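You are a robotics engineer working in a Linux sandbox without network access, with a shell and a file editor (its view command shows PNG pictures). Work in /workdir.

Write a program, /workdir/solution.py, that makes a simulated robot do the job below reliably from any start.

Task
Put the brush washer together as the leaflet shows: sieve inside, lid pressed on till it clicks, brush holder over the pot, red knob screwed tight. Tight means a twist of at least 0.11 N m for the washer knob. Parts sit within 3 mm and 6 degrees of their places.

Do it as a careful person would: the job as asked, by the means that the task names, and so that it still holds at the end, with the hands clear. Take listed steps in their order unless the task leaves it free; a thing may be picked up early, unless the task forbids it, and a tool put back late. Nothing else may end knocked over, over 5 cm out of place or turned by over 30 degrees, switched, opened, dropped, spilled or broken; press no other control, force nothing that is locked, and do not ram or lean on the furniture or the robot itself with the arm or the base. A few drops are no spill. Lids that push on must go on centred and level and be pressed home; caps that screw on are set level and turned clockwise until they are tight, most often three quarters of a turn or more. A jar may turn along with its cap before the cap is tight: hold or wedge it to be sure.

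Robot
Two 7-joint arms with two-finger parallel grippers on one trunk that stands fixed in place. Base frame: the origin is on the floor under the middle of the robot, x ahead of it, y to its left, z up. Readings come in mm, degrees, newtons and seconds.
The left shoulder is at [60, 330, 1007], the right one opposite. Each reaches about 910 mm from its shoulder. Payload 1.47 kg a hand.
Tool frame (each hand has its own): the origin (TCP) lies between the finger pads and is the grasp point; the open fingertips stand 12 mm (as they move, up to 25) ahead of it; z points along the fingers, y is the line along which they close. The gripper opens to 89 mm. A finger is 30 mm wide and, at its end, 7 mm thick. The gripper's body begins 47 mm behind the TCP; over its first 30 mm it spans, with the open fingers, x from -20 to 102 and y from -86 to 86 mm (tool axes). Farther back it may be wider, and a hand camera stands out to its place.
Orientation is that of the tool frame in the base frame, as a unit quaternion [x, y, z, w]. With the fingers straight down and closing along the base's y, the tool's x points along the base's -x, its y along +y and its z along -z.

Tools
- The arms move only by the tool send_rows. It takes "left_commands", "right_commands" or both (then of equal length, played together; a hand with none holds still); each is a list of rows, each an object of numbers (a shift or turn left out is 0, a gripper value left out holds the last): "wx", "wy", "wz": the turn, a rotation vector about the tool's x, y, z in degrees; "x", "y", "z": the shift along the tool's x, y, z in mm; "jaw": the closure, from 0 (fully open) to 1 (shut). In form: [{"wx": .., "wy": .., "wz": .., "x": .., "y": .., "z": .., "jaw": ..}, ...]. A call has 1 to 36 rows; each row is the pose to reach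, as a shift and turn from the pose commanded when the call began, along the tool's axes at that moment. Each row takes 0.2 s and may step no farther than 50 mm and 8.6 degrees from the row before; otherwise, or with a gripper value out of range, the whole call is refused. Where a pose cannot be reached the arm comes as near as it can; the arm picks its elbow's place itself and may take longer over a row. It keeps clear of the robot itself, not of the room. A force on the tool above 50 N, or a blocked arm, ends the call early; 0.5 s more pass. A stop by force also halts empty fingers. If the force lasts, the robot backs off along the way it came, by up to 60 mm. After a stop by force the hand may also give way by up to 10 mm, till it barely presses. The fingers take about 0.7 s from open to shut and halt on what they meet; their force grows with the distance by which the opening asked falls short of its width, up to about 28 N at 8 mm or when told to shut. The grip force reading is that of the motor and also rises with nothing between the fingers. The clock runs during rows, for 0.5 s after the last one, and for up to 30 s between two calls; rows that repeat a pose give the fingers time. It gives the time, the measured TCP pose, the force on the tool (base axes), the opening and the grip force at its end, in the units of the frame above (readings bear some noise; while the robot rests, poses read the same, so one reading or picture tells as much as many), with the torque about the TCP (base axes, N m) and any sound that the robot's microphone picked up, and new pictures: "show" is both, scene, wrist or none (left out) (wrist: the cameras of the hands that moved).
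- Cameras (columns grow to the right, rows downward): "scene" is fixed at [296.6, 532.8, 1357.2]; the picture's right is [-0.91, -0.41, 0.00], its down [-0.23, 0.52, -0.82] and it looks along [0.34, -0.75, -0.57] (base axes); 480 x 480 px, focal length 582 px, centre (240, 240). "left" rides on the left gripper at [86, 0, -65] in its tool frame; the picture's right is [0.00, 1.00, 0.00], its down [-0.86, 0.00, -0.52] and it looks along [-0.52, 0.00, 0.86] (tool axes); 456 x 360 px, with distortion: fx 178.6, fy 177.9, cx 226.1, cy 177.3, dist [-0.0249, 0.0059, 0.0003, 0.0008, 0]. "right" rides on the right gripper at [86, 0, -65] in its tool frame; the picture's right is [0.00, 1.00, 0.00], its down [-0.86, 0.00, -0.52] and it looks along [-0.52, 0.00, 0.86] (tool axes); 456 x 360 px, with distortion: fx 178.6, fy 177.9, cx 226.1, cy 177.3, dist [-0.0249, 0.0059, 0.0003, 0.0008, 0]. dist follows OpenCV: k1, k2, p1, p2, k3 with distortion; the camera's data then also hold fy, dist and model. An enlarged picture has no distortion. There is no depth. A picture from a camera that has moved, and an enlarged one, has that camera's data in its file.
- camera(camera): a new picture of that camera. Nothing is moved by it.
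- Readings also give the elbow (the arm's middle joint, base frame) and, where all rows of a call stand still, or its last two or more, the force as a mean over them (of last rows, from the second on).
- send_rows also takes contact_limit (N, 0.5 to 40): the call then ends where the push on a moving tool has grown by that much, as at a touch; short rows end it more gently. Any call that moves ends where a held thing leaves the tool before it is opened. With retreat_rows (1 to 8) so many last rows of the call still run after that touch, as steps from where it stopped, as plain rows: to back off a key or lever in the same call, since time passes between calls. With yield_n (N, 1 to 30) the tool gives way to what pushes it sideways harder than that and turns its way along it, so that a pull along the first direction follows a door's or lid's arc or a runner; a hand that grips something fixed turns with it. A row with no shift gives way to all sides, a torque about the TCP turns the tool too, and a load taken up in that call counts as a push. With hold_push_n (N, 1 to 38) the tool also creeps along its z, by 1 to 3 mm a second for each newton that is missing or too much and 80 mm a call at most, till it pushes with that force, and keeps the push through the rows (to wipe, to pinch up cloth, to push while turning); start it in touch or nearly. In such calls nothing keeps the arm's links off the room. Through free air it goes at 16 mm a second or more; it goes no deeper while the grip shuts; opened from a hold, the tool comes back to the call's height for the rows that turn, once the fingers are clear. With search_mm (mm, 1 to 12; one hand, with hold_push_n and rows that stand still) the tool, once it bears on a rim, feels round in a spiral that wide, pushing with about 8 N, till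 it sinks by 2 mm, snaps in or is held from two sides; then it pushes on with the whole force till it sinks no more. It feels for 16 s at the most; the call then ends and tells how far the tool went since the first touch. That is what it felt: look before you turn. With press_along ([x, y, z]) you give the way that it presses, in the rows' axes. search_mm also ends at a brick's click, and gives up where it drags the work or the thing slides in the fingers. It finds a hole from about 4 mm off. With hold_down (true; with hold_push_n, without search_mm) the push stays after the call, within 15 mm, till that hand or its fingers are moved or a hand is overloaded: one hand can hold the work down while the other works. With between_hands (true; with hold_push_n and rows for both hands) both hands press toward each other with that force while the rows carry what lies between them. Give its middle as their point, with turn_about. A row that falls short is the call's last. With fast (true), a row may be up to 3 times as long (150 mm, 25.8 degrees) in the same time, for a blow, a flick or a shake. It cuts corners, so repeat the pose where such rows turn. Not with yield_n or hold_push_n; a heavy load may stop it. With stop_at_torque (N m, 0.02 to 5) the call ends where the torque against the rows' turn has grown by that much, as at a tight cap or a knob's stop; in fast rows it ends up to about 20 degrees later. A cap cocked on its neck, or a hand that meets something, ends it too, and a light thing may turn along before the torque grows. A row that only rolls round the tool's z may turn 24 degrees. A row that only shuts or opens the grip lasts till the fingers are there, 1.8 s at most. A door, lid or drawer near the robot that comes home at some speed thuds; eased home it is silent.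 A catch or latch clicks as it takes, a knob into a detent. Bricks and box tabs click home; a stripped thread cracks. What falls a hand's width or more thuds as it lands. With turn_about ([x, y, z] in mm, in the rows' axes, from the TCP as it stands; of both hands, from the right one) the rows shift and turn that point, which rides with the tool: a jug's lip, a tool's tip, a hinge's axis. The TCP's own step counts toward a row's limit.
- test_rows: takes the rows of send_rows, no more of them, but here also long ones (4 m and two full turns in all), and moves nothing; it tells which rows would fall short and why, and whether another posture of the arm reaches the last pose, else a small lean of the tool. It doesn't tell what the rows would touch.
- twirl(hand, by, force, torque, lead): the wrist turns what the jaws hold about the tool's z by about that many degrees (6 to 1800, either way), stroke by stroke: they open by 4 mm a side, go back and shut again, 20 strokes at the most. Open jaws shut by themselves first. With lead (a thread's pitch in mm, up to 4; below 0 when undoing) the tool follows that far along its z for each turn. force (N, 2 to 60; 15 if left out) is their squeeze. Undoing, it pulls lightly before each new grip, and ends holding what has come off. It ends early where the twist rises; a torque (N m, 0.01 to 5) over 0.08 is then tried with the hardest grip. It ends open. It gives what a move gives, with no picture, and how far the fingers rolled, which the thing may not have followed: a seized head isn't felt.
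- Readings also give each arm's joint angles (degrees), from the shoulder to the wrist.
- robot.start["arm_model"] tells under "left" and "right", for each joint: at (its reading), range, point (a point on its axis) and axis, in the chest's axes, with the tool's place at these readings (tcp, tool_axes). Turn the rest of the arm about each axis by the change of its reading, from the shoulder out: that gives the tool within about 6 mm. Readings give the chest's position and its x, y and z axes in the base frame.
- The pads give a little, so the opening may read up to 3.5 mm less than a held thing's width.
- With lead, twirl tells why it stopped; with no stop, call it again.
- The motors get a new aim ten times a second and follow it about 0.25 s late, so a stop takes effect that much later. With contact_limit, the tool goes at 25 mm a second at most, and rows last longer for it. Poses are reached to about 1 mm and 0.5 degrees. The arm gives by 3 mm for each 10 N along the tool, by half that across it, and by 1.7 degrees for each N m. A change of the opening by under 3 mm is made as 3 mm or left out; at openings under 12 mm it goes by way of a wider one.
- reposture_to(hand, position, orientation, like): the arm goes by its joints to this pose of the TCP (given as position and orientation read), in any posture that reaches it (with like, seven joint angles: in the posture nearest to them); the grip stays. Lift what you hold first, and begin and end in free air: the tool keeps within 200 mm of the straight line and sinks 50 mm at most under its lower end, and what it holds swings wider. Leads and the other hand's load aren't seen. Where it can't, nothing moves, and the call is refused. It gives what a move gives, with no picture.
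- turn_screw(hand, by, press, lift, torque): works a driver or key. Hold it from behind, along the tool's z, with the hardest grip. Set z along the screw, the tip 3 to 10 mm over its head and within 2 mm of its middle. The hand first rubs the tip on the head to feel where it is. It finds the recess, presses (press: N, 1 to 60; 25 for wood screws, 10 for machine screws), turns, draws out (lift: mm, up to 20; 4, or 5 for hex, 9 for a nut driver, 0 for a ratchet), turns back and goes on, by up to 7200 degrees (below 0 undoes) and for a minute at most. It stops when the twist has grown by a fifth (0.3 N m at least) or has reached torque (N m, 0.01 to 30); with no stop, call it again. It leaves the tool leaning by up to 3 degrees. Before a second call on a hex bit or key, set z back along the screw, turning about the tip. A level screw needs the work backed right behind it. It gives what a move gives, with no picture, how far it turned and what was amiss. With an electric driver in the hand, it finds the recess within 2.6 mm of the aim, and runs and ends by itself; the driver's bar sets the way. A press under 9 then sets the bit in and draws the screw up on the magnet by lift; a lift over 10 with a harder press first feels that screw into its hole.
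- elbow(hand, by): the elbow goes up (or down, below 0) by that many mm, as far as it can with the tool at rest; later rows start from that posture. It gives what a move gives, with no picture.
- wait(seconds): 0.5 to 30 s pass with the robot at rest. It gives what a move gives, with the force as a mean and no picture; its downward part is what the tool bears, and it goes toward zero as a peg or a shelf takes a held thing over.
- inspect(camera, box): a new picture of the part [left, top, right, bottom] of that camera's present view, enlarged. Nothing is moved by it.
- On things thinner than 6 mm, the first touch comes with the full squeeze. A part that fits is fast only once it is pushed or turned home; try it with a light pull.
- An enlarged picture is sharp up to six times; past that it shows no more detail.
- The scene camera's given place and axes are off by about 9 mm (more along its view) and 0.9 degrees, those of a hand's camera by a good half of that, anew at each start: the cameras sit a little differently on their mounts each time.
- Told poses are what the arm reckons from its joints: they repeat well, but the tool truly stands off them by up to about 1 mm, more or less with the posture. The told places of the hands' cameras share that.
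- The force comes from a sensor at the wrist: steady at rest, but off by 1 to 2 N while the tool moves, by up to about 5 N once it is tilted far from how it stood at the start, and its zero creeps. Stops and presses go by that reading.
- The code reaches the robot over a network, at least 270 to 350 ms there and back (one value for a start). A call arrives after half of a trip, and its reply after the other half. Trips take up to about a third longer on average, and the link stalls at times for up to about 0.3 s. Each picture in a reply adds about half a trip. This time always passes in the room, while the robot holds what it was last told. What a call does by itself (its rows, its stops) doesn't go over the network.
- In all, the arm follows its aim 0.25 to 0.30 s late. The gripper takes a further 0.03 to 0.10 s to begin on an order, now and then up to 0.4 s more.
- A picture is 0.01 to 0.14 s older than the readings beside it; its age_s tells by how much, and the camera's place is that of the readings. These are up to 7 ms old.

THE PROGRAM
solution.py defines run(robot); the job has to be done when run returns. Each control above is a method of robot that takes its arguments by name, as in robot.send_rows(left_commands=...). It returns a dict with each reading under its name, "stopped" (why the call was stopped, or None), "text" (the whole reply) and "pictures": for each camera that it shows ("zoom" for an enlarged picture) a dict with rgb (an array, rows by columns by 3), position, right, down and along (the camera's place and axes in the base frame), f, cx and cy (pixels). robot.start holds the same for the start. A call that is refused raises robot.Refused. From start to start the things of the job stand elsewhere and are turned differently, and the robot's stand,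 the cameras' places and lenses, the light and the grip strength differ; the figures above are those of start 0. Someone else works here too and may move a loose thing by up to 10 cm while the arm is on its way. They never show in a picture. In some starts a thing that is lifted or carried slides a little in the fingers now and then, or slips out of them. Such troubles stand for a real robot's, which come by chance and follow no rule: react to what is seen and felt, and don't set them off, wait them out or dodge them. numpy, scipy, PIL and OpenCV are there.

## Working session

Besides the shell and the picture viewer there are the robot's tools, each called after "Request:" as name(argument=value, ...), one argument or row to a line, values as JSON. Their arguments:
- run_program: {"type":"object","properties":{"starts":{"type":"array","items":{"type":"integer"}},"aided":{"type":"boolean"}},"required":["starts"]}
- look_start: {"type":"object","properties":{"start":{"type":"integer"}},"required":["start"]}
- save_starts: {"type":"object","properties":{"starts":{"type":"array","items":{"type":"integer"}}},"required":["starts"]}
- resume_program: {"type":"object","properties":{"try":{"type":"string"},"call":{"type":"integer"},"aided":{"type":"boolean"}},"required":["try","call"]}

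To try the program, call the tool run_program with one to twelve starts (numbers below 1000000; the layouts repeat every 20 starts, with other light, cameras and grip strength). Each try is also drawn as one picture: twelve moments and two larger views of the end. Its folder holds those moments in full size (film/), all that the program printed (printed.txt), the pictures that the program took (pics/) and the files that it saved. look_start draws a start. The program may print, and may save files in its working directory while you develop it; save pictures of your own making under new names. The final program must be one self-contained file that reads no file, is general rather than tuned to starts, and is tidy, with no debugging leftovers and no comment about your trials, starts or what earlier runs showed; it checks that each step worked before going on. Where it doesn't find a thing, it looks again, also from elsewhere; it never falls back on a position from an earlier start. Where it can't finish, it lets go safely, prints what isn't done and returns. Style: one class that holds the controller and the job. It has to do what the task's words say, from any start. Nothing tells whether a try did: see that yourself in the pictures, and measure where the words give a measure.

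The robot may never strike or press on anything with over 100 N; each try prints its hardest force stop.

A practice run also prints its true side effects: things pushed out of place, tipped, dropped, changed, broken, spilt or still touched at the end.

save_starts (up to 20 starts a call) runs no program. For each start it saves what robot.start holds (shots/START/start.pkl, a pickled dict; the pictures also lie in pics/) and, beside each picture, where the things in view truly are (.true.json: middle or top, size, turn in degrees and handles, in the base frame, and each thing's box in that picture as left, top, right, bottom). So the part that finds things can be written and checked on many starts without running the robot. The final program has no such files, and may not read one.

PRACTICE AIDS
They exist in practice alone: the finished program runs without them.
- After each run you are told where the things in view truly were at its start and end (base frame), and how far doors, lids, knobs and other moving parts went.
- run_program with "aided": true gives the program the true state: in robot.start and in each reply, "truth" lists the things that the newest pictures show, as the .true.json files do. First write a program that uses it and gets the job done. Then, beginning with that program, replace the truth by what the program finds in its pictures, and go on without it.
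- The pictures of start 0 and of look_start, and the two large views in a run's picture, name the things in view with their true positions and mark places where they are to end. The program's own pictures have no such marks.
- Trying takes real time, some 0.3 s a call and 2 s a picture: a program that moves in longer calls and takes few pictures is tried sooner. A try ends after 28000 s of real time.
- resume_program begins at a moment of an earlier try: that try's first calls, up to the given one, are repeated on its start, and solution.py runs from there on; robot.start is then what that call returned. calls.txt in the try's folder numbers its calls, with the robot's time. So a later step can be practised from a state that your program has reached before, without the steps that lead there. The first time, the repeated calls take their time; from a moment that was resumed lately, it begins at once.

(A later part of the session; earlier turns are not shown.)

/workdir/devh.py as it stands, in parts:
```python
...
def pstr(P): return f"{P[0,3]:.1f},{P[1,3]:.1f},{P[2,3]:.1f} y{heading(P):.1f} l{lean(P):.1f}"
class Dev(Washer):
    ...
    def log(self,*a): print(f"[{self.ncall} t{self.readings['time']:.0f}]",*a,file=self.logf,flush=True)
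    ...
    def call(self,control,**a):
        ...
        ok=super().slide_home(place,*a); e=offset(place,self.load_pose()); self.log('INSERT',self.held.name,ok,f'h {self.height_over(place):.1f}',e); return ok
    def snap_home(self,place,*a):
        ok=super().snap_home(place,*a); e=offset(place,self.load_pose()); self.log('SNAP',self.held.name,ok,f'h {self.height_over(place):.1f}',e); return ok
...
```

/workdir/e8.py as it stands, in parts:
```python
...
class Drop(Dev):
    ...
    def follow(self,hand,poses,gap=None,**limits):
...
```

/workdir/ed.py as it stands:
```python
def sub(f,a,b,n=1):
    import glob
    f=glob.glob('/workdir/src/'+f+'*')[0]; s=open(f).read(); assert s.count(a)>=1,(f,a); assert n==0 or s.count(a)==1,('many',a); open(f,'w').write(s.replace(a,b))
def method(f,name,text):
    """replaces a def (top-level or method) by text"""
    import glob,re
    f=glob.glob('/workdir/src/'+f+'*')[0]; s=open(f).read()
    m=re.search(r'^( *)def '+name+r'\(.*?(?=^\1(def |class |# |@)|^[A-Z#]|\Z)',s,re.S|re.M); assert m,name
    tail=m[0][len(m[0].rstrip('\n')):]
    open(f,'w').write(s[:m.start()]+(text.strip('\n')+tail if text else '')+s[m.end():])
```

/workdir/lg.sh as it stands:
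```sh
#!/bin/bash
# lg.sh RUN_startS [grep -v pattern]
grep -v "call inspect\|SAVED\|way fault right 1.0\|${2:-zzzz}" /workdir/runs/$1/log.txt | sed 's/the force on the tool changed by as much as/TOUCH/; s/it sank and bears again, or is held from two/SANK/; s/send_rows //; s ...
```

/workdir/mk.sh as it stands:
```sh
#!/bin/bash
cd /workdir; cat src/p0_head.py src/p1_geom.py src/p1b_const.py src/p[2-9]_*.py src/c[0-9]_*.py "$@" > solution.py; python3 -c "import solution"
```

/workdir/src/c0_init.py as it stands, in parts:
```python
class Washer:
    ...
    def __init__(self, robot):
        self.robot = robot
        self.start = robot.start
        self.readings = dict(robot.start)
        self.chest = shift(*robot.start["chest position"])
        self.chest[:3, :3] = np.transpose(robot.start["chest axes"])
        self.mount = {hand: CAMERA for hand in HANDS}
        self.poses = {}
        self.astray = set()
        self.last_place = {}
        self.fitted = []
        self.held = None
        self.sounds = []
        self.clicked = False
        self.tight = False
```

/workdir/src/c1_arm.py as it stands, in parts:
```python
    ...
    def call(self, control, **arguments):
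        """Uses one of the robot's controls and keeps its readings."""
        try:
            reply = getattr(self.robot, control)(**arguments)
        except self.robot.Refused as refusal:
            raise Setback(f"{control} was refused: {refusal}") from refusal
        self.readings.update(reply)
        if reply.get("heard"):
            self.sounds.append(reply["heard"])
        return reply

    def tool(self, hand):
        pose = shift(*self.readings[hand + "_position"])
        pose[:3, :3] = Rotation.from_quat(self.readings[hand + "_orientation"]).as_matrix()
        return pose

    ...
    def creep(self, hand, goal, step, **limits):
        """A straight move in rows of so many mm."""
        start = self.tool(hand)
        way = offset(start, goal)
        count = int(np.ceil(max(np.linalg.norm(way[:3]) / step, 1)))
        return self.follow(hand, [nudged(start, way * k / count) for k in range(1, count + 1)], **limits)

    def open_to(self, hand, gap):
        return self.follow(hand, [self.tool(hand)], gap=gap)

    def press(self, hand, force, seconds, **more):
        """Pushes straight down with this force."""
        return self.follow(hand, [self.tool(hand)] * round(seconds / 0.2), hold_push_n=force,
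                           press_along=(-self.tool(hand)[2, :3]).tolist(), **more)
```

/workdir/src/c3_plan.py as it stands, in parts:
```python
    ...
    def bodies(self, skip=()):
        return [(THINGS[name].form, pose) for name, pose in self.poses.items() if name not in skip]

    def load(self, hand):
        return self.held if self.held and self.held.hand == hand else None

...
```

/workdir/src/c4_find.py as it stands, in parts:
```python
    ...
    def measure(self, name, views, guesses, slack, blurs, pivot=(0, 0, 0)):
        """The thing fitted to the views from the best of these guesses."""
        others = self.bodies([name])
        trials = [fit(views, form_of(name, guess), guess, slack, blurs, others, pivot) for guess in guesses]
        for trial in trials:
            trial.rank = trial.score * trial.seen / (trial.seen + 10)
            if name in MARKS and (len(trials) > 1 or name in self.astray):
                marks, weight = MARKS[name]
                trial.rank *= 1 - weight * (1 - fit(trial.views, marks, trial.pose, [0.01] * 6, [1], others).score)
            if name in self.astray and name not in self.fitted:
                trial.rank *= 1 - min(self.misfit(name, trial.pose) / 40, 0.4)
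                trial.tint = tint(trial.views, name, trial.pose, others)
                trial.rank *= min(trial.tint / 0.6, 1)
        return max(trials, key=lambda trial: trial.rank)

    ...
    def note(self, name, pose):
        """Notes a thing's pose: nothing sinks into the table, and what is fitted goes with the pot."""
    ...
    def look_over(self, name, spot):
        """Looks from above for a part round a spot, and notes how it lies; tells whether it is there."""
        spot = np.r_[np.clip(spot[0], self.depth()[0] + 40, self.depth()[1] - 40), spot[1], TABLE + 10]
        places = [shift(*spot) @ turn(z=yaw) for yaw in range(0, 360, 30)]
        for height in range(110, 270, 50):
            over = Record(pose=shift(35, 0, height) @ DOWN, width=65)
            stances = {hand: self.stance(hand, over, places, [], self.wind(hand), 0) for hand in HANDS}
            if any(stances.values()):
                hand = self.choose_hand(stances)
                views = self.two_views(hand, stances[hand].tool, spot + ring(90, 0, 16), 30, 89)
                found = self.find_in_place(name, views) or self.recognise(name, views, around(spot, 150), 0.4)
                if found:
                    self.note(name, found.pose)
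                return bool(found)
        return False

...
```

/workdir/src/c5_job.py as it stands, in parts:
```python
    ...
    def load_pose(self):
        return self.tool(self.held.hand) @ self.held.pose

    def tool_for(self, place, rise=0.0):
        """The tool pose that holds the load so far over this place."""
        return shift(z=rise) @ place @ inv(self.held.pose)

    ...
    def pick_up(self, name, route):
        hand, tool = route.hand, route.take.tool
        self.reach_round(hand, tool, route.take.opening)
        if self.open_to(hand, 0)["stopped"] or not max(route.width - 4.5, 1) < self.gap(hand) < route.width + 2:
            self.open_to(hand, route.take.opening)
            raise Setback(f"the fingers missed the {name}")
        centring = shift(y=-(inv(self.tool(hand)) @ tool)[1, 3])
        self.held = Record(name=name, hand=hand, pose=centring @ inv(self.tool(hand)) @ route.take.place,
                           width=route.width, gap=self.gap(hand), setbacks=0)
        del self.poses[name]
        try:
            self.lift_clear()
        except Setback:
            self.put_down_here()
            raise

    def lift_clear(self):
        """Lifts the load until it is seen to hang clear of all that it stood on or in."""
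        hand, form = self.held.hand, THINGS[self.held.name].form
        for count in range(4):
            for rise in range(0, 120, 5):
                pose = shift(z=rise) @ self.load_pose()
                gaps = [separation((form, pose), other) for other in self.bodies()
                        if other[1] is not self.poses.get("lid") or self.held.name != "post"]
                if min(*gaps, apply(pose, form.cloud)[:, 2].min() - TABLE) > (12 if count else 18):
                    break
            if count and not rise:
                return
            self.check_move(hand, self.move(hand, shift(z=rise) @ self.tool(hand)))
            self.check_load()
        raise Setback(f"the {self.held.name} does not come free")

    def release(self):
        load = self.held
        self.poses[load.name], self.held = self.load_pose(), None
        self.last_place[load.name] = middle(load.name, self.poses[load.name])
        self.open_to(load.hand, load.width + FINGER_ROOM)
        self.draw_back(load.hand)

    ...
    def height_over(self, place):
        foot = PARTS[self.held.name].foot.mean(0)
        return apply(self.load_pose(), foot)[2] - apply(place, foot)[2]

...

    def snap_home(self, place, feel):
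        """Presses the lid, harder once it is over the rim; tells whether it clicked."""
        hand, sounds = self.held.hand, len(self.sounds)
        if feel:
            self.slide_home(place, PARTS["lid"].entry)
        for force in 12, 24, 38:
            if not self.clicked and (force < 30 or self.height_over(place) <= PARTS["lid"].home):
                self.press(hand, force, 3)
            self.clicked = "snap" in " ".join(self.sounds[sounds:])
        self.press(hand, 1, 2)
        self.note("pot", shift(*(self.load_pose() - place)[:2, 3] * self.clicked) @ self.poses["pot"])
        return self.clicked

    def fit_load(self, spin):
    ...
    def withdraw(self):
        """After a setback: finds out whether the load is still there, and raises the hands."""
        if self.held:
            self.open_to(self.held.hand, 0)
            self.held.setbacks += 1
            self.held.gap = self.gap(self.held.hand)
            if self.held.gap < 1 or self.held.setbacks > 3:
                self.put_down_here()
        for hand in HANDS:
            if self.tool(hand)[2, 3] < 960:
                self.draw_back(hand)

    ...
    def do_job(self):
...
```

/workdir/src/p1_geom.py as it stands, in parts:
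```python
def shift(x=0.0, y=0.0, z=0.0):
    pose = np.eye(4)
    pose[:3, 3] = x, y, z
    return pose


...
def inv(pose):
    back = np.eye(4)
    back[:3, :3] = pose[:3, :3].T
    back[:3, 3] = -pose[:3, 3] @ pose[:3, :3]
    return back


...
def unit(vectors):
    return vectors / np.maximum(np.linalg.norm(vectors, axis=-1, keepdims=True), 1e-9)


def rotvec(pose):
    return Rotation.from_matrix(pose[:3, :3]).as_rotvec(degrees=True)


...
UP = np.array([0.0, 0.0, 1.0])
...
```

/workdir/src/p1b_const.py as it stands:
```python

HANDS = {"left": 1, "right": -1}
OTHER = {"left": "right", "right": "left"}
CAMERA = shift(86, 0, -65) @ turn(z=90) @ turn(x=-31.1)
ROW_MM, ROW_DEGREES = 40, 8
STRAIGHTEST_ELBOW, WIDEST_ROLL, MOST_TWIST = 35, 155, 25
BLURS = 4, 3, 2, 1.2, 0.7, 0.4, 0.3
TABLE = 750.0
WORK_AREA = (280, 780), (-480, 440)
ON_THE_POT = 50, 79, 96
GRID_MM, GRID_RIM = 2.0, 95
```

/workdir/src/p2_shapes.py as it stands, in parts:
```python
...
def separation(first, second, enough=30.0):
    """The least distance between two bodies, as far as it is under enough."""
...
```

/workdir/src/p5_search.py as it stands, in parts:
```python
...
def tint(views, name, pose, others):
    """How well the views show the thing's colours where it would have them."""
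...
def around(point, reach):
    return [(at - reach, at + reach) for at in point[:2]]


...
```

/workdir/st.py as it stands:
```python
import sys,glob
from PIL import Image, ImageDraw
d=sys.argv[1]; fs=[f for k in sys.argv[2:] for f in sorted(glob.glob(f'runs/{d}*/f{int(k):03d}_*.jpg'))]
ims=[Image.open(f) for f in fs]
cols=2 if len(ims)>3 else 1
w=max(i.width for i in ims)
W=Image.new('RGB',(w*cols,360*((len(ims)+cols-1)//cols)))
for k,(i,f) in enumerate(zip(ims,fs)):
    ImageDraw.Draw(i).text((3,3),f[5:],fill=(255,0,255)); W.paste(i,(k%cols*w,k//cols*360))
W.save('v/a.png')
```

Request:
resume_program(
  try="027_start114",
  call=174,
  aided=true,
)

```text
start 114: the program ran to its end; ended at 331 s after 1 calls; force stops 0; side effects: bw knob is still touched; picture: runs/029_start114/film.png
truly, at the start (base frame, mm): brush washer pot middle [518.0, -162.0, 789.0], turned 102.0 degrees; washer sieve middle [524.0, 115.0, 800.0], turned -86.0 degrees; washer post middle [520.0, 203.0, 839.0], turned -86.0 degrees; brush holder middle [419.0, 156.0, 762.0], turned -86.0 degrees; splash lid middle [459.0, 6.0, 770.0], turned -86.0 degrees; washer knob middle [567.0, 17.0, 763.0], turned -162.0 degrees; washer parts board middle [487.0, 100.0, 765.0], turned -86.0 degrees; wide 26 mm flat paintbrush middle [644.0, 230.0, 756.0], turned 87.0 degrees; 6 mm round paintbrush middle [693.0, 255.0, 754.0], turned 89.0 degrees; brush washer leaflet middle [721.0, -130.0, 883.0], turned -87.0 degrees; plastic cup middle [784.0, 189.0, 786.0], turned -120.0 degrees; water mister trigger middle [870.0, 60.0, 930.0], turned to -0.0 degrees (shut 0.0, open 20.0)
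truly, at the end (base frame, mm): brush washer pot middle [518.0, -162.0, 789.0], turned 102.0 degrees; washer sieve middle [521.0, -177.0, 803.0], turned -126.0 degrees; washer post middle [507.0, -110.0, 841.0], turned -168.0 degrees; brush holder middle [523.0, -159.0, 898.0], turned 102.0 degrees; splash lid middle [521.0, -177.0, 832.0], turned -105.0 degrees; washer knob middle [504.0, -111.0, 931.0], turned -166.0 degrees; brush washer leaflet middle [721.0, -130.0, 883.0], turned -87.0 degrees; washer parts board middle [487.0, 100.0, 765.0], turned -86.0 degrees; water mister trigger middle [870.0, 60.0, 930.0], turned to -0.0 degrees (shut 0.0, open 20.0); water mister middle [870.0, 30.0, 862.0], turned -90.0 degrees; wide 26 mm flat paintbrush middle [644.0, 230.0, 756.0], turned 87.0 degrees
truly, parts that move: water mister trigger turns from 0 (shut) to 20 (open) degrees: -0 at the start, -0 to -0 on the way, -0 at the end
washer sieve [521.0, -177.0, 803.0] -126.0 0
washer post [507.0, -110.0, 841.0] -168.0 1
brush holder [523.0, -158.0, 898.0] 102.0 7
washer knob [504.0, -111.0, 931.0] -166.0 1
washer parts board [487.0, 100.0, 765.0] -86.0 0
[501.6, -110.8, 956.2] time: 329.8
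left_position: [501.6, -110.8, 956.2]
left_orientation: [0.024, 0.968, -0.012, 0.248]
left_force: [0.4, 0.3, 0.5]
left_moment: [-0.02, 0.04, -0.02]
left_finger_gap: 25.2
left_grip_force: 26.9
left_joint angles: [29.4, 18.9, 23.5, 103.3, -40.6, 45.6, -106.8]
left_elbow: [172.1, 243.1, 1269.1]
right_position: [350.2, -470.2, 1060.2]
right_orientation: [0.503, 0.864, 0.0, 0.001]
right_force: [0.1, -0.1, -0.3]
right_moment: [0.02, 0.0, -0.01]
right_finger_gap: 42.2
right_grip_force: 0.1
right_joint angles: [41.5, -50.2, -43.5, 127.6, -32.0, 92.8, -111.2]
right_elbow: [-66.0, -490.0, 12
```

```bash
cd /workdir && grep -h -o "snap'} \['push [0-9]*" runs/0*/log.txt | sort | uniq -c; grep -h -o "'heard': '[^']*'" runs/0*/log.txt | sort | uniq -c; grep -h "snap" runs/0*/log.txt | grep -v "push" | cut -c1-160 | head; python3 - <<'E'
from ed import *
method('c5','slide_home','''
    def slide_home(self, place, entry):
        """Feels round where the load has caught, entry over its place; tells whether it is home.

        It is first tried step by step along the line of sight, in which the camera tells places
        least well. That spares it the rubbing, which may swing it in the fingers or drag the post.
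        """
        hand, home = self.held.hand, PARTS[self.held.name].home
        ahead = unit(np.cross(UP, self.tool(hand)[:3, 1]))
        for step in () if self.held.name == "lid" else (1.7, -1.7, 3.4, -3.4, 5.1, -5.1):
            if self.height_over(place) > entry - 3:
                aim = shift(*step * ahead) @ place
                self.follow(hand, [shift(z=5) @ self.tool(hand), self.tool_for(aim, entry + 6)])
                self.creep(hand, self.tool_for(aim, -8), 1.2, contact_limit=4)
        if self.height_over(place) > entry - 3:
            self.follow(hand, [shift(z=5) @ self.tool(hand), self.tool_for(place, entry + 6)])
            self.creep(hand, self.tool_for(place, -8), 1.2, contact_limit=4)
        if self.height_over(place) > max(entry - 6, home):
            self.press(hand, 8, 0.4, search_mm=3.5)
        if home < self.height_over(place) < entry - 5:
            self.press(hand, 10, 4, yield_n=2)
        return self.height_over(place) <= home
''')
E
grep -h "INSERT" runs/02[0-9]*/log.txt | awk '{print $4,$5}' | sort | uniq -c; grep -h -B3 "INSERT" runs/02[0-9]*/log.txt | grep "push 8" | cut -c1-230 | sed 's/  */ /g' | head -30
```

```text
      1 snap'} ['push 12
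      1 snap'} ['push 14
     15 snap'} ['push 24
      8 snap'} ['push 38
     27 'heard': 'snap'
     23 'heard': 'thud'
      1 'heard': 'thud, thud'
      1 'heard': 'thud, thud, thud'
[67 t109]   call send_rows right  {'heard': 'snap'}  F [-9.7, -1.6, 20.8] M [-0.29, 0.2, -0.08] at 442.8,-200.0,848.2 y-12.6 l179.2 gap 74.4
[69 t133]   call send_rows right row 2 (right hand): it sank and bears again, or is held from two {'heard': 'snap'} ['the right tool went since the first touch:
     15 holder True
     16 knob True
      5 lid True
     15 post False
     16 post True
     19 sieve True
[114 t213] call send_rows left it sank and bears again, or is held from two ['the left went: [3.0, 1.4, -11.2]', 'push 8'] F [-0.5, 0.1, 0.7] at 498.5,-174.7,923.5 y-178.3 l179.5 gap 18.1 h -0.4
[142 t260] call send_rows left it sank and bears again, or is held from two ['the left went: [0.0, 0.4, -7.6]', 'push 8'] F [-0.1, 0.2, 0.6] at 466.4,-116.9,943.8 y79.8 l178.8 gap 25.2 h 5.7
[107 t231] call send_rows right ['the right went: [-5.4, -4.0, -1.5]', 'push 8'] F [7.1, 4.2, 7.9] at 646.3,-324.5,886.5 y-60.4 l150.1 gap 12.0 h -0.5
[75 t140] call send_rows right it sank and bears again, or is held from two ['the right went: [-0.5, 1.1, -8.3]', 'push 8'] F [-1.0, 0.1, 1.7] at 484.0,-249.6,858.7 y-64.7 l176.9 gap 51.6 h 1.5
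[142 t306] call send_rows left ['the left went: [-0.2, 0.2, -2.8]', 'push 8'] F [-0.6, 0.6, 6.6] at 577.1,211.1,897.6 y-95.9 l121.6 gap 12.1 h 18.4
[171 t387] call send_rows right ['the right went: [-1.1, -1.8, -3.0]', 'push 8'] F [0.2, -0.6, 6.7] at 464.6,-159.1,920.8 y90.0 l130.2 gap 12.1 h 36.5
[182 t407] call send_rows right it sank and bears again, or is held from two ['the right went: [1.5, -1.0, -40.3]', 'push 8'] F [-0.2, -0.5, 0.2] at 466.1,-159.0,880.3 y90.4 l128.7 gap 12.1 h -0.3
[134 t257] call send_rows right it sank and bears again, or is held from two ['the right went: [-0.5, -1.9, -7.7]', 'push 8'] F [-0.2, 0.1, 0.5] at 441.5,-203.0,855.6 y18.4 l177.6 gap 52.5 h 1.6
[214 t477] call send_rows right ['the right went: [-2.8, 8.8, -0.7]', 'push 8'] F [-1.8, -6.1, 10.5] at 450.7,-134.8,852.3 y90.3 l127.7 gap 12.0 h 1.0
[74 t151] call send_rows right ['the right went: [-4.9, -1.8, -0.5]', 'push 8'] F [3.2, 0.4, 8.3] at 618.8,-225.3,854.9 y14.0 l177.5 gap 52.8 h 0.9
[201 t502] call send_rows right it sank and bears again, or is held from two ['the right went: [-2.8, -1.6, -10.2]', 'push 8'] F [-0.4, -0.3, 0.6] at 685.6,-255.2,915.7 y-86.6 l138.0 gap 12.0 h 30.6
[212 t532] call send_rows right ['the right went: [0.2, -0.6, -1.8]', 'push 8'] F [-1.8, -0.2, 8.0] at 689.9,-253.1,923.8 y-86.1 l137.4 gap 12.0 h 39.6
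[223 t554] call send_rows right it sank and bears again, or is held from two ['the right went: [3.0, -2.9, -9.5]', 'push 8'] F [-1.1, 0.7, 0.3] at 692.1,-255.7,914.2 y-89.3 l136.6 gap 12.0 h 32.2
[241 t588] call send_rows right it sank and bears again, or is held from two ['the right went: [3.2, -1.7, -10.4]', 'push 8'] F [-0.8, 0.1, 0.1] at 692.2,-255.2,912.2 y-89.4 l135.9 gap 12.0 h 31.2
[252 t616] call send_rows right it sank and bears again, or is held from two ['the right went: [-0.1, -5.4, -6.6]', 'push 8'] F [-0.4, -0.1, 0.1] at 689.4,-259.4,914.4 y-87.1 l134.9 gap 12.0 h 35.3
[263 t639] call send_rows right it sank and bears again, or is held from two ['the right went: [2.8, -0.5, -9.1]', 'push 8'] F [-0.6, 0.1, 0.5] at 691.9,-255.0,910.8 y-89.5 l136.0 gap 12.0 h 32.7
[352 t860] call send_rows right it sank and bears again, or is held from two ['the right went: [-1.1, 2.0, -40.1]', 'push 8'] F [-0.2, -1.2, 0.6] at 684.6,-223.7,884.9 y2.2 l140.2 gap 12.0 h -1.9
[180 t462] call send_rows right ['the right went: [-0.4, 0.9, -1.3]', 'push 8'] F [-2.7, 0.5, 7.6] at 510.4,-172.2,890.2 y93.6 l106.1 gap 12.0 h 39.0
[191 t496] call send_rows right ['the right went: [1.5, 1.0, -0.9]', 'push 8'] F [-2.6, 0.3, 8.5] at 512.3,-172.6,890.7 y95.6 l106.7 gap 12.0 h 40.2
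[202 t530] call send_rows right ['the right went: [-0.1, 0.0, -0.9]', 'push 8'] F [-1.2, 1.2, 9.0] at 510.8,-173.6,891.0 y89.8 l106.0 gap 12.0 h 40.5
[74 t152] call send_rows right ['the right went: [-6.6, -1.9, 0.0]', 'push 8'] F [6.2, 6.0, 6.8] at 541.1,-299.2,856.2 y124.8 l179.3 gap 51.5 h 2.5
[133 t310] call send_rows right ['the right went: [0.7, 1.0, -2.2]', 'push 8'] F [-3.7, -0.8, 8.1] at 507.3,-209.0,920.2 y112.2 l129.1 gap 11.9 h 38.9
[144 t339] call send_rows right ['the right went: [0.1, 1.5, -2.4]', 'push 8'] F [-2.3, -1.7, 7.3] at 506.2,-208.0,918.2 y109.3 l129.3 gap 11.9 h 39.1
[155 t368] call send_rows right ['the right went: [-0.6, 0.4, -2.2]', 'push 8'] F [-1.5, -0.9, 5.2] at 506.5,-209.7,917.0 y109.0 l130.6 gap 11.9 h 39.3
[236 t589] call send_rows right ['the right went: [0.2, 1.8, -1.6]', 'push 8'] F [0.5, -2.4, 5.8] at 507.0,-208.8,881.6 y107.9 l129.0 gap 11.9 h -1.4
[335 t501] call send_rows right it sank and bears again, or is held from two ['the right went: [-0.7, 1.9, -12.9]', 'push 8'] F [-0.4, 0.3, -0.2] at 688.0,-250.5,897.3 y-88.3 l138.2 gap 12.0 h 11.6
```

```bash
cd /workdir && python3 - <<'E'
from ed import *
method('c5','slide_home','''
    def slide_home(self, place, entry):
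        """Feels round where the load has caught, entry over its place; tells whether it is home.

        It is first tried step by step along the line of sight, in which the camera tells places
        least well. That spares it the rubbing, which may swing it in the fingers or drag the post.
        """
        hand, home = self.held.hand, PARTS[self.held.name].home
        ahead = unit(np.cross(UP, self.tool(hand)[:3, 1]))
        for step in () if self.held.name == "lid" else (1.7, -1.7, 3.4, -3.4, 5.1, -5.1, 0):
            if self.height_over(place) > entry - 3:
                aim = shift(*step * ahead) @ place
                self.follow(hand, [shift(z=5) @ self.tool(hand), self.tool_for(aim, entry + 6)])
                self.creep(hand, self.tool_for(aim, -8), 1.2, contact_limit=4)
        if self.height_over(place) > max(entry - 6, home):
            self.press(hand, 8, 0.4, search_mm=3.5)
        if home < self.height_over(place) < entry - 5:
            self.press(hand, 10, 4, yield_n=2)
        return self.height_over(place) <= home
''')
method('c5','snap_home','''
    def snap_home(self, place, feel):
        """Presses the lid, harder once it is over the rim; tells whether it clicked."""
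        hand = self.held.hand
        if feel:
            self.slide_home(place, PARTS["lid"].entry)
        for force in 12, 24, 38:
            if not self.clicked and (force < 30 or self.height_over(place) <= PARTS["lid"].home):
                self.press(hand, force, 3)
        self.press(hand, 1, 2)
        self.note("pot", shift(*(self.load_pose() - place)[:2, 3] * self.clicked) @ self.poses["pot"])
        return self.clicked
''')
sub('c0','        self.sounds = []\n','')
sub('c1','''        if reply.get("heard"):
            self.sounds.append(reply["heard"])
''','''        if self.held and self.held.name == "lid" and "snap" in str(reply.get("heard")):
            self.clicked = True
''')
sub('c5','''                gaps = [separation((form, pose), other) for other in self.bodies()
                        if other[1] is not self.poses.get("lid") or self.held.name != "post"]
''','''                gaps = [separation((form, pose), other) for other in self.bodies()]
''')
method('c5','put_down_here','''
    def still_held(self):
        """Shuts the fingers again; tells whether the load is between them."""
        self.open_to(self.held.hand, 0)
        self.held.gap = self.gap(self.held.hand)
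        return self.held.gap > 1

    def put_down_here(self):
        """Lowers what is in the fingers till it or they bear on something, and lets go."""
        hand, tool = self.held.hand, self.tool(self.held.hand)
        if self.still_held():
            self.creep(hand, shift(z=TABLE - tool[2, 3]) @ tool, 1.5, contact_limit=4)
        self.astray.add(self.held.name)
        self.release()
''')
sub('c5','''            self.open_to(self.held.hand, 0)
            self.held.setbacks += 1
            self.held.gap = self.gap(self.held.hand)
            if self.held.gap < 1 or self.held.setbacks > 3:
''','''            self.held.setbacks += 1
            if self.held.setbacks > 3 or not self.still_held():
''')
sub('c4','''                trial.tint = tint(trial.views, name, trial.pose, others)
                trial.rank *= min(trial.tint / 0.6, 1)
''','''                trial.rank *= min(tint(trial.views, name, trial.pose, others) / 0.6, 1)
''')
sub('c4','around(spot, 150), 0.4)','around(spot, 150), 0.44)')
E
cat > e8.py <<'E'
RESUME=None
WHICH=["knob","knob","holder","holder"]
class Drop(Dev):
    def pick_up(self,name,route):
        self.skipn=99; super().pick_up(name,route); self.skipn=int(self.rng.choice([0,0,0,1,2]))
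    def follow(self,hand,poses,gap=None,**limits):
        L=self.load(hand)
        if L and L.name in self.todrop and not limits and gap is None and np.linalg.norm((poses[-1]-self.tool(hand))[:2,3])>15:
          self.skipn-=1
          if self.skipn<0:
            self.todrop.remove(L.name)
            k=int(self.rng.integers(1,len(poses)+1)); poses=poses[:k+2][:21]
            steps=[inv(self.tool(hand))@p for p in poses]
            rows=[dict(zip(("x","y","z","wx","wy","wz"),np.r_[s[:3,3],rotvec(s)].tolist())) for s in steps]
            for r in rows[max(len(rows)-3,0):]: r['jaw']=1-(L.width+14)/89
            self.call('send_rows',**{hand+'_commands':rows}); self.log('DROP',L.name,k,pstr(self.load_pose()))
            self.call('wait',seconds=0.5)
            r=super().follow(hand,[self.tool(hand)],gap=0); r['stopped']='left the tool'; return r
        return super().follow(hand,poses,gap,**limits)
    def withdraw(self):
        super().withdraw(); self.nset=getattr(self,'nset',0)+1
        if self.nset>=11: raise KeyboardInterrupt
def run(robot):
    w=Drop(robot); w.rng=np.random.default_rng(int(abs(robot.start['left_position'][0]*10+robot.start['right_position'][1]*10+robot.start['pictures']['left']['rgb'].sum()%1000)))
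    w.todrop=list(WHICH) if not RESUME else []
    try: w.do_job()
    except KeyboardInterrupt: w.log('GAVE UP')
    except Exception: traceback.print_exc(); w.log('CRASH',traceback.format_exc())
    w.log('END',w.fitted,w.tight)
E
./mk.sh devh.py e8.py
```

```text
(no output)
```

Request:
run_program(
  starts=[117,118,119,120],
  aided=true,
)

```text
start 117: the program ran to its end; ended at 989 s after 369 calls; force stops 0; side effects: bw arm on the floor; picture: runs/030_start117/film.png
truly, at the start (base frame, mm): brush washer pot middle [638.0, -140.0, 789.0], turned 122.0 degrees; washer sieve middle [674.0, 133.0, 800.0], turned -94.0 degrees; washer post middle [681.0, 220.0, 839.0], turned -94.0 degrees; brush holder middle [539.0, 217.0, 762.0], turned 81.0 degrees; splash lid middle [594.0, 34.0, 770.0], turned -94.0 degrees; washer knob middle [690.0, -6.0, 763.0], turned 67.0 degrees; washer parts board middle [635.0, 123.0, 765.0], turned -94.0 degrees
truly, at the end (base frame, mm): brush washer pot middle [639.0, -140.0, 789.0], turned 122.0 degrees; washer sieve middle [647.0, -153.0, 803.0], turned -32.0 degrees; washer post middle [610.0, -94.0, 841.0], turned -58.0 degrees; brush holder middle [-175.0, -332.0, 6.0], turned 62.0 degrees; splash lid middle [647.0, -154.0, 832.0], turned -108.0 degrees; washer knob middle [690.0, -6.0, 763.0], turned 67.0 degrees; brush washer leaflet middle [860.0, -134.0, 883.0], turned -89.0 degrees
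truly, parts that move: water mister trigger turns from 0 (shut) to 20 (open) degrees: -0 at the start, -0 to -0 on the way, -0 at the end

start 118: the program ran to its end; ended at 916 s after 351 calls; force stops 0; side effects: bw arm on the floor; picture: runs/030_start118/film.png
truly, at the start (base frame, mm): brush washer pot middle [578.0, -117.0, 789.0], turned -76.0 degrees; washer sieve middle [628.0, 142.0, 800.0], turned -90.0 degrees; washer post middle [630.0, 230.0, 839.0], turned -90.0 degrees; brush holder middle [497.0, 230.0, 762.0], turned -74.0 degrees; splash lid middle [555.0, 38.0, 770.0], turned -90.0 degrees; washer knob middle [668.0, 7.0, 763.0], turned -90.0 degrees; washer parts board middle [590.0, 130.0, 765.0], turned -90.0 degrees; wide 26 mm flat paintbrush middle [744.0, 230.0, 756.0], turned 87.0 degrees
truly, at the end (base frame, mm): brush washer pot middle [578.0, -117.0, 789.0], turned -76.0 degrees; washer sieve middle [575.0, -101.0, 803.0], turned -45.0 degrees; washer post middle [591.0, -169.0, 841.0], turned -76.0 degrees; brush holder middle [216.0, -279.0, 6.0], turned -71.0 degrees; splash lid middle [574.0, -101.0, 832.0], turned -90.0 degrees; washer knob middle [668.0, 7.0, 763.0], turned -90.0 degrees; washer parts board middle [590.0, 130.0, 765.0], turned -90.0 degrees; brush washer leaflet middle [825.0, -155.0, 883.0], turned -90.0 degrees; wide 26 mm flat paintbrush middle [744.0, 230.0, 756.0], turned 87.0 degrees
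truly, parts that move: water mister trigger turns from 0 (shut) to 20 (open) degrees: -0 at the start, -0 to -0 on the way, -0 at the end

start 119: the program ran to its end; ended at 684 s after 275 calls; force stops 0; side effects: none; picture: runs/030_start119/film.png
truly, at the start (base frame, mm): brush washer pot middle [417.0, -177.0, 789.0], turned -179.0 degrees; washer sieve middle [471.0, 128.0, 800.0], turned -89.0 degrees; washer post middle [471.0, 216.0, 839.0], turned -89.0 degrees; brush holder middle [388.0, 273.0, 760.0], turned 149.0 degrees; splash lid middle [393.0, -3.0, 770.0], turned -130.0 degrees; washer knob middle [376.0, 166.0, 763.0], turned -71.0 degrees; brush washer leaflet middle [658.0, -166.0, 883.0], turned -91.0 degrees; washer parts board middle [433.0, 115.0, 765.0], turned -89.0 degrees; wide 26 mm flat paintbrush middle [594.0, 230.0, 756.0], turned 87.0 degrees; 6 mm round paintbrush middle [643.0, 255.0, 754.0], turned 89.0 degrees; plastic cup middle [734.0, 189.0, 786.0], turned -120.0 degrees; water mister trigger middle [820.0, 60.0, 930.0], turned to -0.0 degrees (shut 0.0, open 20.0)
truly, at the end (base frame, mm): brush washer pot middle [417.0, -177.0, 789.0], turned -179.0 degrees; washer sieve middle [433.0, -177.0, 803.0], turned -119.0 degrees; washer post middle [364.0, -178.0, 841.0], turned -179.0 degrees; brush holder middle [415.0, -174.0, 903.0], turned 178.0 degrees; splash lid middle [433.0, -177.0, 832.0], turned -144.0 degrees; washer knob middle [365.0, -178.0, 917.0], turned -116.0 degrees; pencil middle [663.0, 421.0, 753.0], turned -22.0 degrees; jar lid middle [610.0, 725.0, 809.0], turned -16.0 degrees
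truly, parts that move: water mister trigger turns from 0 (shut) to 20 (open) degrees: -0 at the start, -0 to -0 on the way, -0 at the end
Done: the brush washer is put together.

start 120: the program ran to its end; ended at 814 s after 304 calls; force stops 0; side effects: none; picture: runs/030_start120/film.png
truly, at the start (base frame, mm): brush washer pot middle [640.0, -224.0, 789.0], turned 2.0 degrees; washer sieve middle [662.0, 52.0, 800.0], turned -86.0 degrees; washer post middle [657.0, 140.0, 839.0], turned -86.0 degrees; brush holder middle [556.0, 93.0, 762.0], turned -86.0 degrees; splash lid middle [597.0, -57.0, 770.0], turned -86.0 degrees; washer knob middle [692.0, -58.0, 763.0], turned -86.0 degrees
truly, at the end (base frame, mm): brush washer pot middle [640.0, -224.0, 789.0], turned 2.0 degrees; washer sieve middle [624.0, -224.0, 803.0], turned -116.0 degrees; washer post middle [694.0, -222.0, 841.0], turned -88.0 degrees; brush holder middle [580.0, -152.0, 756.0], turned 29.0 degrees; splash lid middle [624.0, -224.0, 832.0], turned -130.0 degrees; washer knob middle [692.0, -57.0, 763.0], turned -86.0 degrees; washer parts board middle [625.0, 38.0, 765.0], turned -86.0 degrees; brush washer leaflet middle [861.0, -184.0, 883.0], turned -90.0 degrees; wide 26 mm flat paintbrush middle [794.0, 180.0, 756.0], turned 87.0 degrees; water mister middle [1020.0, -20.0, 862.0], turned -90.0 degrees; 6 mm round paintbrush middle [843.0, 205.0, 754.0], turned 89.0 degrees; plastic cup middle [934.0, 139.0, 786.0], turned -120.0 degrees; measuring jug middle [1060.0, -220.0, 822.0], turned -90.0 degrees
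```

```bash
cd /workdir; python3 sm.py 030
```

```text
030_start117
   [102 t191] pin holder f23 s0.78 l0.0/16 ERR -1.67  0.28 -0.5 
   [109 t207] call send_rows right {'heard': 'thud'} at 649.1,-92.0,982.9 y122.8 l158.4 gap 31.9 h 52.5
   [109 t207] DROP holder 8 665.4,-117.6,950.8 y121.8 l0.6
   [111 t210] SETBACK the holder has slipped
   [129 t255] plan holder left cost 202 take 586.9,-12.9,784.5 y-40.4 l118.7 put 570.7,98.6,838.6 y180.0 l115.0 RELAY 606.8,98.6,813.
   [134 t274] plan holder left cost 198 take 586.3,-12.5,784.0 y-40.3 l119.0 put 570.7,98.6,838.6 y180.0 l115.0 RELAY 606.8,98.6,813.
   [166 t348] call send_rows right {'heard': 'thud, thud, thud'} at 619.9,-111.5,976.4 y122.0 l178.7 gap 31.9 h 52.2
   [166 t348] DROP holder 2 636.0,-137.3,950.4 y122.0 l0.3
   [168 t351] SETBACK the holder has slipped
   [180 t363] recognise holder NONE 17s
   [185 t389] recognise holder NONE 6s
   [189 t400] recognise holder NONE 8s
   [193 t414] recognise holder NONE 6s
   [193 t414] SETBACK the holder is not to be found
   [202 t430] recognise holder NONE 11s
   [207 t456] recognise holder NONE 10s
   [211 t468] recognise holder NONE 7s
   [215 t481] recognise holder NONE 6s
   [215 t481] SETBACK the holder is not to be found
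   [224 t500] recognise holder f43 s0.40 l10.3/0 ERR 922.74 333.57 754.53
   [229 t528] recognise holder f45 s0.89 l38.3/0 ERR 790.05 232.74 783.79
   [229 t528] SETBACK no way to move the holder
   ...
   [368 t980] recognise holder NONE 7s
   [368 t980] SETBACK the holder is not to be found
   [369 t989] END ['sieve', 'lid', 'post'] False
030_start118
   [26 t38] held 0.71 [-0.4, 0.3, 4.6, -0.3, -0.3, -0.0]
   [77 t135] held 0.72 [3.7, -0.4, 3.8, 0.1, 2.5, -0.1]
   [82 t143] held 0.85 [-3.6, 0.6, -3.4, -0.1, -2.2, -0.2]
   [111 t202] call send_rows right {'heard': 'thud'} at 620.7,-139.3,978.1 y-75.9 l179.8 gap 32.1 h 51.9
   [111 t202] DROP holder 2 613.3,-109.6,949.8 y-75.7 l0.2
   [112 t203] call wait right {'heard': 'thud, thud'} at 620.2,-139.3,977.8 y-75.9 l179.7 gap 32.1 h 51.6
   [113 t205] SETBACK the holder has slipped
   [127 t226] recognise holder f25 s0.64 l9.7/0 ERR 508.24  56.72 753.52
   [132 t258] recognise holder NONE 7s
   [136 t268] recognise holder NONE 7s
   [140 t278] recognise holder NONE 6s
   [144 t289] recognise holder NONE 8s
   [144 t289] SETBACK the holder is not to be found
   [153 t306] recognise holder NONE 13s
   [160 t339] recognise holder NONE 7s
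   [164 t349] recognise holder f32 s0.70 l126.3/0 ERR 228.84 342.38 760.29
   [164 t349] plan holder right cost 28 take 446.2,94.5,784.5 y94.0 l176.6 put 598.0,75.6,791.1 y30.0 l142.0 RELAY 567.6,68.3,769.9 y
   [168 t380] pin holder f34 s0.31 l90.0/0 ERR 231.08 359.8  758.78
   [168 t380] plan holder right cost 29 take 449.9,103.5,803.6 y86.5 l165.8 put 598.0,75.6,791.1 y30.0 l142.0 RELAY 567.6,68.3,769.9 
   [173 t415] SETBACK the fingers missed the holder
   [182 t425] recognise holder NONE 14s
   [187 t451] recognise holder NONE 6s
   ...
   [350 t907] recognise holder NONE 7s
   [350 t907] SETBACK the holder is not to be found
   [351 t916] END ['sieve', 'lid', 'post'] False
030_start119
   [15 t22] pin sieve f2 s0.07 l0.0/0 ERR 41.32 35.82  0.03
   [15 t22] SETBACK the sieve is not where it was
   [142 t270] call send_rows right {'heard': 'thud'} at 381.7,-143.3,977.0 y0.6 l178.9 gap 32.3 h 51.1
   [142 t270] DROP holder 3 412.4,-142.8,949.1 y-179.6 l0.2
   [144 t273] SETBACK the holder has slipped
   [174 t338] DROP holder 1 426.3,-307.6,859.3 y-175.4 l0.2
   [176 t341] SETBACK the holder has slipped
   [275 t684] END ['sieve', 'lid', 'post', 'holder', 'knob'] True
030_start120
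   [81 t150] held 0.89 [2.0, -1.0, 3.9, -0.1, 2.0, 0.5]
   [86 t157] held 0.88 [-3.2, -0.1, -2.6, -0.1, -1.7, 0.3]
   [109 t203] DROP holder 8 592.3,-234.9,934.1 y-5.8 l0.3
   [111 t205] SETBACK the holder has slipped
   [129 t252] recognise holder NONE 7s
   [133 t263] SETBACK no way to move the holder
   [147 t307] recognise holder f31 s0.85 l105.5/0 ERR -5.06  9.98  3.92
   [147 t307] plan holder right cost 86 take 615.6,-121.9,786.5 y28.3 l158.8 put 558.6,92.4,797.9 y120.0 l160.0 RELAY 586.3,56.5,771.
   [151 t323] pin holder f33 s0.42 l90.0/0 ERR -5.84  2.19  8.62
   [151 t323] SETBACK no way to move the holder
   [165 t364] recognise holder f36 s0.82 l105.7/0 ERR -6.3  10.25  5.12
   [165 t364] plan holder right cost 91 take 614.7,-121.6,786.8 y28.2 l157.8 put 559.6,94.0,797.9 y120.0 l160.0 RELAY 587.3,58.1,771.
   [169 t379] pin holder f38 s0.43 l90.0/0 ERR -12.7    4.11   8.73
   [169 t379] SETBACK no way to move the holder
   [183 t428] recognise holder f41 s0.83 l105.2/0 ERR -5.47 11.38  8.4 
   [183 t428] plan holder right cost 79 take 617.0,-120.8,786.3 y26.9 l163.0 put 606.1,41.2,796.3 y90.0 l170.0 RELAY 612.1,-3.7,771.8
   [188 t447] pin holder f43 s0.27 l90.0/0 ERR  3.64 24.52  8.95
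   [188 t447] SETBACK the holder is not where it was
   [202 t484] recognise holder NONE 7s
   [206 t494] SETBACK no way to move the holder
   [220 t536] recognise holder f50 s0.62 l165.5/0 ERR -6.3   0.79  9.59
   [220 t536] plan holder left cost 214 take 534.0,-166.8,783.1 y29.3 l117.2 put 600.3,36.8,838.6 y90.0 l115.0 RELAY 600.3,0.7,813.4 
   ...
   [298 t795] plan holder right cost 71 take 620.3,-123.8,786.2 y28.7 l159.7 put 560.9,74.6,793.4 y120.0 l160.0 RELAY 588.6,38.6,771.
   [303 t813] SETBACK the fingers missed the holder
   [304 t814] END ['sieve', 'lid', 'post'] False
```

```bash
cd /workdir && ls runs | tail -5 && W=190 ./lg.sh 030_start120 | awk -F'[][ ]' '$2>=108 && $2<=172' | cut -c1-190 && python3 st.py 030_start120 31 33 36 38
```

```text
029_start114
030_start117
030_start118
030_start119
030_start120
[108 t199] held f24 score 0.94 n120 moved [-0. -0.1 -0.2 -0.1 0.1 -0.1] ERR [-0.76 -1.05 0.18] yaw 0.4 tilt 0
[109 t203] DROP holder 8 592.3,-234.9,934.1 y-5.8 l0.3
[110 t204] call wait right F [0.3, 0.0, -0.2] at 622.1,-239.6,961.1 y-6.0 l179.4 gap 32.0 h 36.7
[111 t205] SETBACK the holder has slipped joints [20.6, 20.0, -13.8, 92.6, 5.6, 68.1, 11.4] [-2.7, -32.3, -17.2, 129.8, -9.2, 81.6, -136.0]
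[124 t223] recognise holder f25 score 0.93 rank 0.78 577.9,-146.7,751.0 y28.7 l1.2 ERR [0.76 0.21 1.08] yaw -0.3 tilt 0 17s
[124 t223] survey board 623.6,38.9,750.0 y-85.6 l0.0 | pot 640.8,-223.3,750.0 y2.1 l0.0 | knob 700.7,-61.8,756.0 y0.0 l0.4 | sieve 625.9,-224.0,758.0 y-147.9 l1.5 | lid 624.5,-224.2,818.2 y-
[129 t252] measure holder f26 score 0.00 n0 644.6,-223.2,892.8 y2.1 l6.5 moved [0. 0. 0. 0. 0. 0.] ERR [ 64.14 -77.18 142.74] yaw -26.9 tilt 0
[129 t252] recognise holder NONE 7s
[133 t263] measure holder f27 score 0.10 n62 644.1,-222.8,892.4 y3.8 l6.6 moved [-0.5 0.4 -0.4 0.1 -0.1 1.7] ERR [ 63.8 -76.83 142.32] yaw -25.2 tilt 0
[133 t263] recognise holder f28 score 1.00 rank 0.84 576.3,-146.7,749.9 y28.6 l0.7 ERR [-0.9 0.06 -0.03] yaw -0.4 tilt 0 5s
[133 t263] SETBACK no way to move the holder joints [20.4, 24.2, -17.4, 102.6, 8.9, 54.3, -90.5] [-2.6, -33.1, -17.4, 130.2, -9.4, 81.4, -136.1]
[142 t280] recognise holder f29 score 0.92 rank 0.75 575.3,-148.5,752.9 y28.3 l2.9 ERR [-2.03 -1.45 3.2 ] yaw -0.7 tilt 0 14s
[142 t280] survey board 622.5,36.5,750.0 y-85.8 l0.0 | pot 639.4,-224.2,750.0 y2.2 l0.0 | knob 696.6,-59.7,756.2 y0.3 l1.5 | sieve 624.6,-225.0,758.0 y-147.8 l1.5 | lid 623.2,-225.2,818.2 y-
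[147 t307] measure holder f30 score 0.00 n0 643.2,-224.1,892.8 y2.2 l6.5 moved [0. 0. 0. 0. 0. 0.] ERR [ 62.8 -78.12 142.74] yaw -26.8 tilt 0
[147 t307] recognise holder f31 score 0.85 rank 0.62 578.4,-148.6,755.7 y28.3 l105.5 ERR [-5.06 9.98 3.92] yaw -0.7 tilt 0 8s
[147 t307] plan holder right cost 86 take 615.6,-121.9,786.5 y28.3 l158.8 put 558.6,92.4,797.9 y120.0 l160.0 RELAY 586.3,56.5,771.8 y120.0 l90.0 4.5s
[151 t323] measure holder f32 score 0.68 n263 572.3,-158.6,742.2 y28.8 l93.1 moved [ -6.1 -10. -20.7 11.8 4.3 0.4] ERR [-10.81 -1.07 -8.14] yaw -0.2 tilt 0
[151 t323] pin holder f33 score 0.42 n178 577.0,-155.1,758.6 y28.6 l90.0 moved [ 4.9 3.2 -0.2 0. 0. -0.2] ERR [-5.84 2.19 8.62] yaw -0.4 tilt 0
[151 t323] SETBACK no way to move the holder joints [32.4, 53.3, -21.0, 57.1, 12.5, 93.0, -13.5] [-3.5, -32.5, -16.8, 130.3, -8.9, 81.1, -136.0]
[160 t339] recognise holder f34 score 0.94 rank 0.79 577.8,-147.0,751.4 y28.3 l1.9 ERR [ 0.63 -0.05 1.55] yaw -0.7 tilt 0 21s
[160 t339] survey board 623.6,38.3,750.0 y-85.6 l0.0 | pot 640.2,-223.5,750.0 y2.1 l0.0 | knob 698.0,-58.1,756.2 y0.1 l1.3 | sieve 625.3,-224.2,758.0 y-147.9 l1.5 | lid 623.9,-224.3,818.2 y-
[165 t364] measure holder f35 score 0.00 n0 644.0,-223.3,892.8 y2.1 l6.5 moved [0. 0. 0. 0. 0. 0.] ERR [ 63.56 -77.34 142.74] yaw -26.9 tilt 0
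[165 t364] recognise holder f36 score 0.82 rank 0.59 577.1,-148.3,757.0 y28.2 l105.7 ERR [-6.3 10.25 5.12] yaw -0.8 tilt 0 6s
[165 t364] plan holder right cost 91 take 614.7,-121.6,786.8 y28.2 l157.8 put 559.6,94.0,797.9 y120.0 l160.0 RELAY 587.3,58.1,771.8 y120.0 l90.0 4.1s
[169 t379] measure holder f37 score 0.70 n263 573.0,-158.2,744.4 y28.9 l93.4 moved [ -4.1 -9.9 -19.6 12. 3.8 0.4] ERR [-10.13 -0.69 -5.98] yaw -0.1 tilt 0
[169 t379] pin holder f38 score 0.43 n192 570.1,-153.2,758.7 y28.1 l90.0 moved [-2.6 4.8 -0.1 0. -0. -0.7] ERR [-12.7 4.11 8.73] yaw -0.9 tilt 0
[169 t379] SETBACK no way to move the holder joints [32.8, 55.1, -22.5, 54.6, 13.9, 95.2, -13.9] [-2.5, -32.6, -17.5, 129.9, -9.3, 81.5, -136.1]
```

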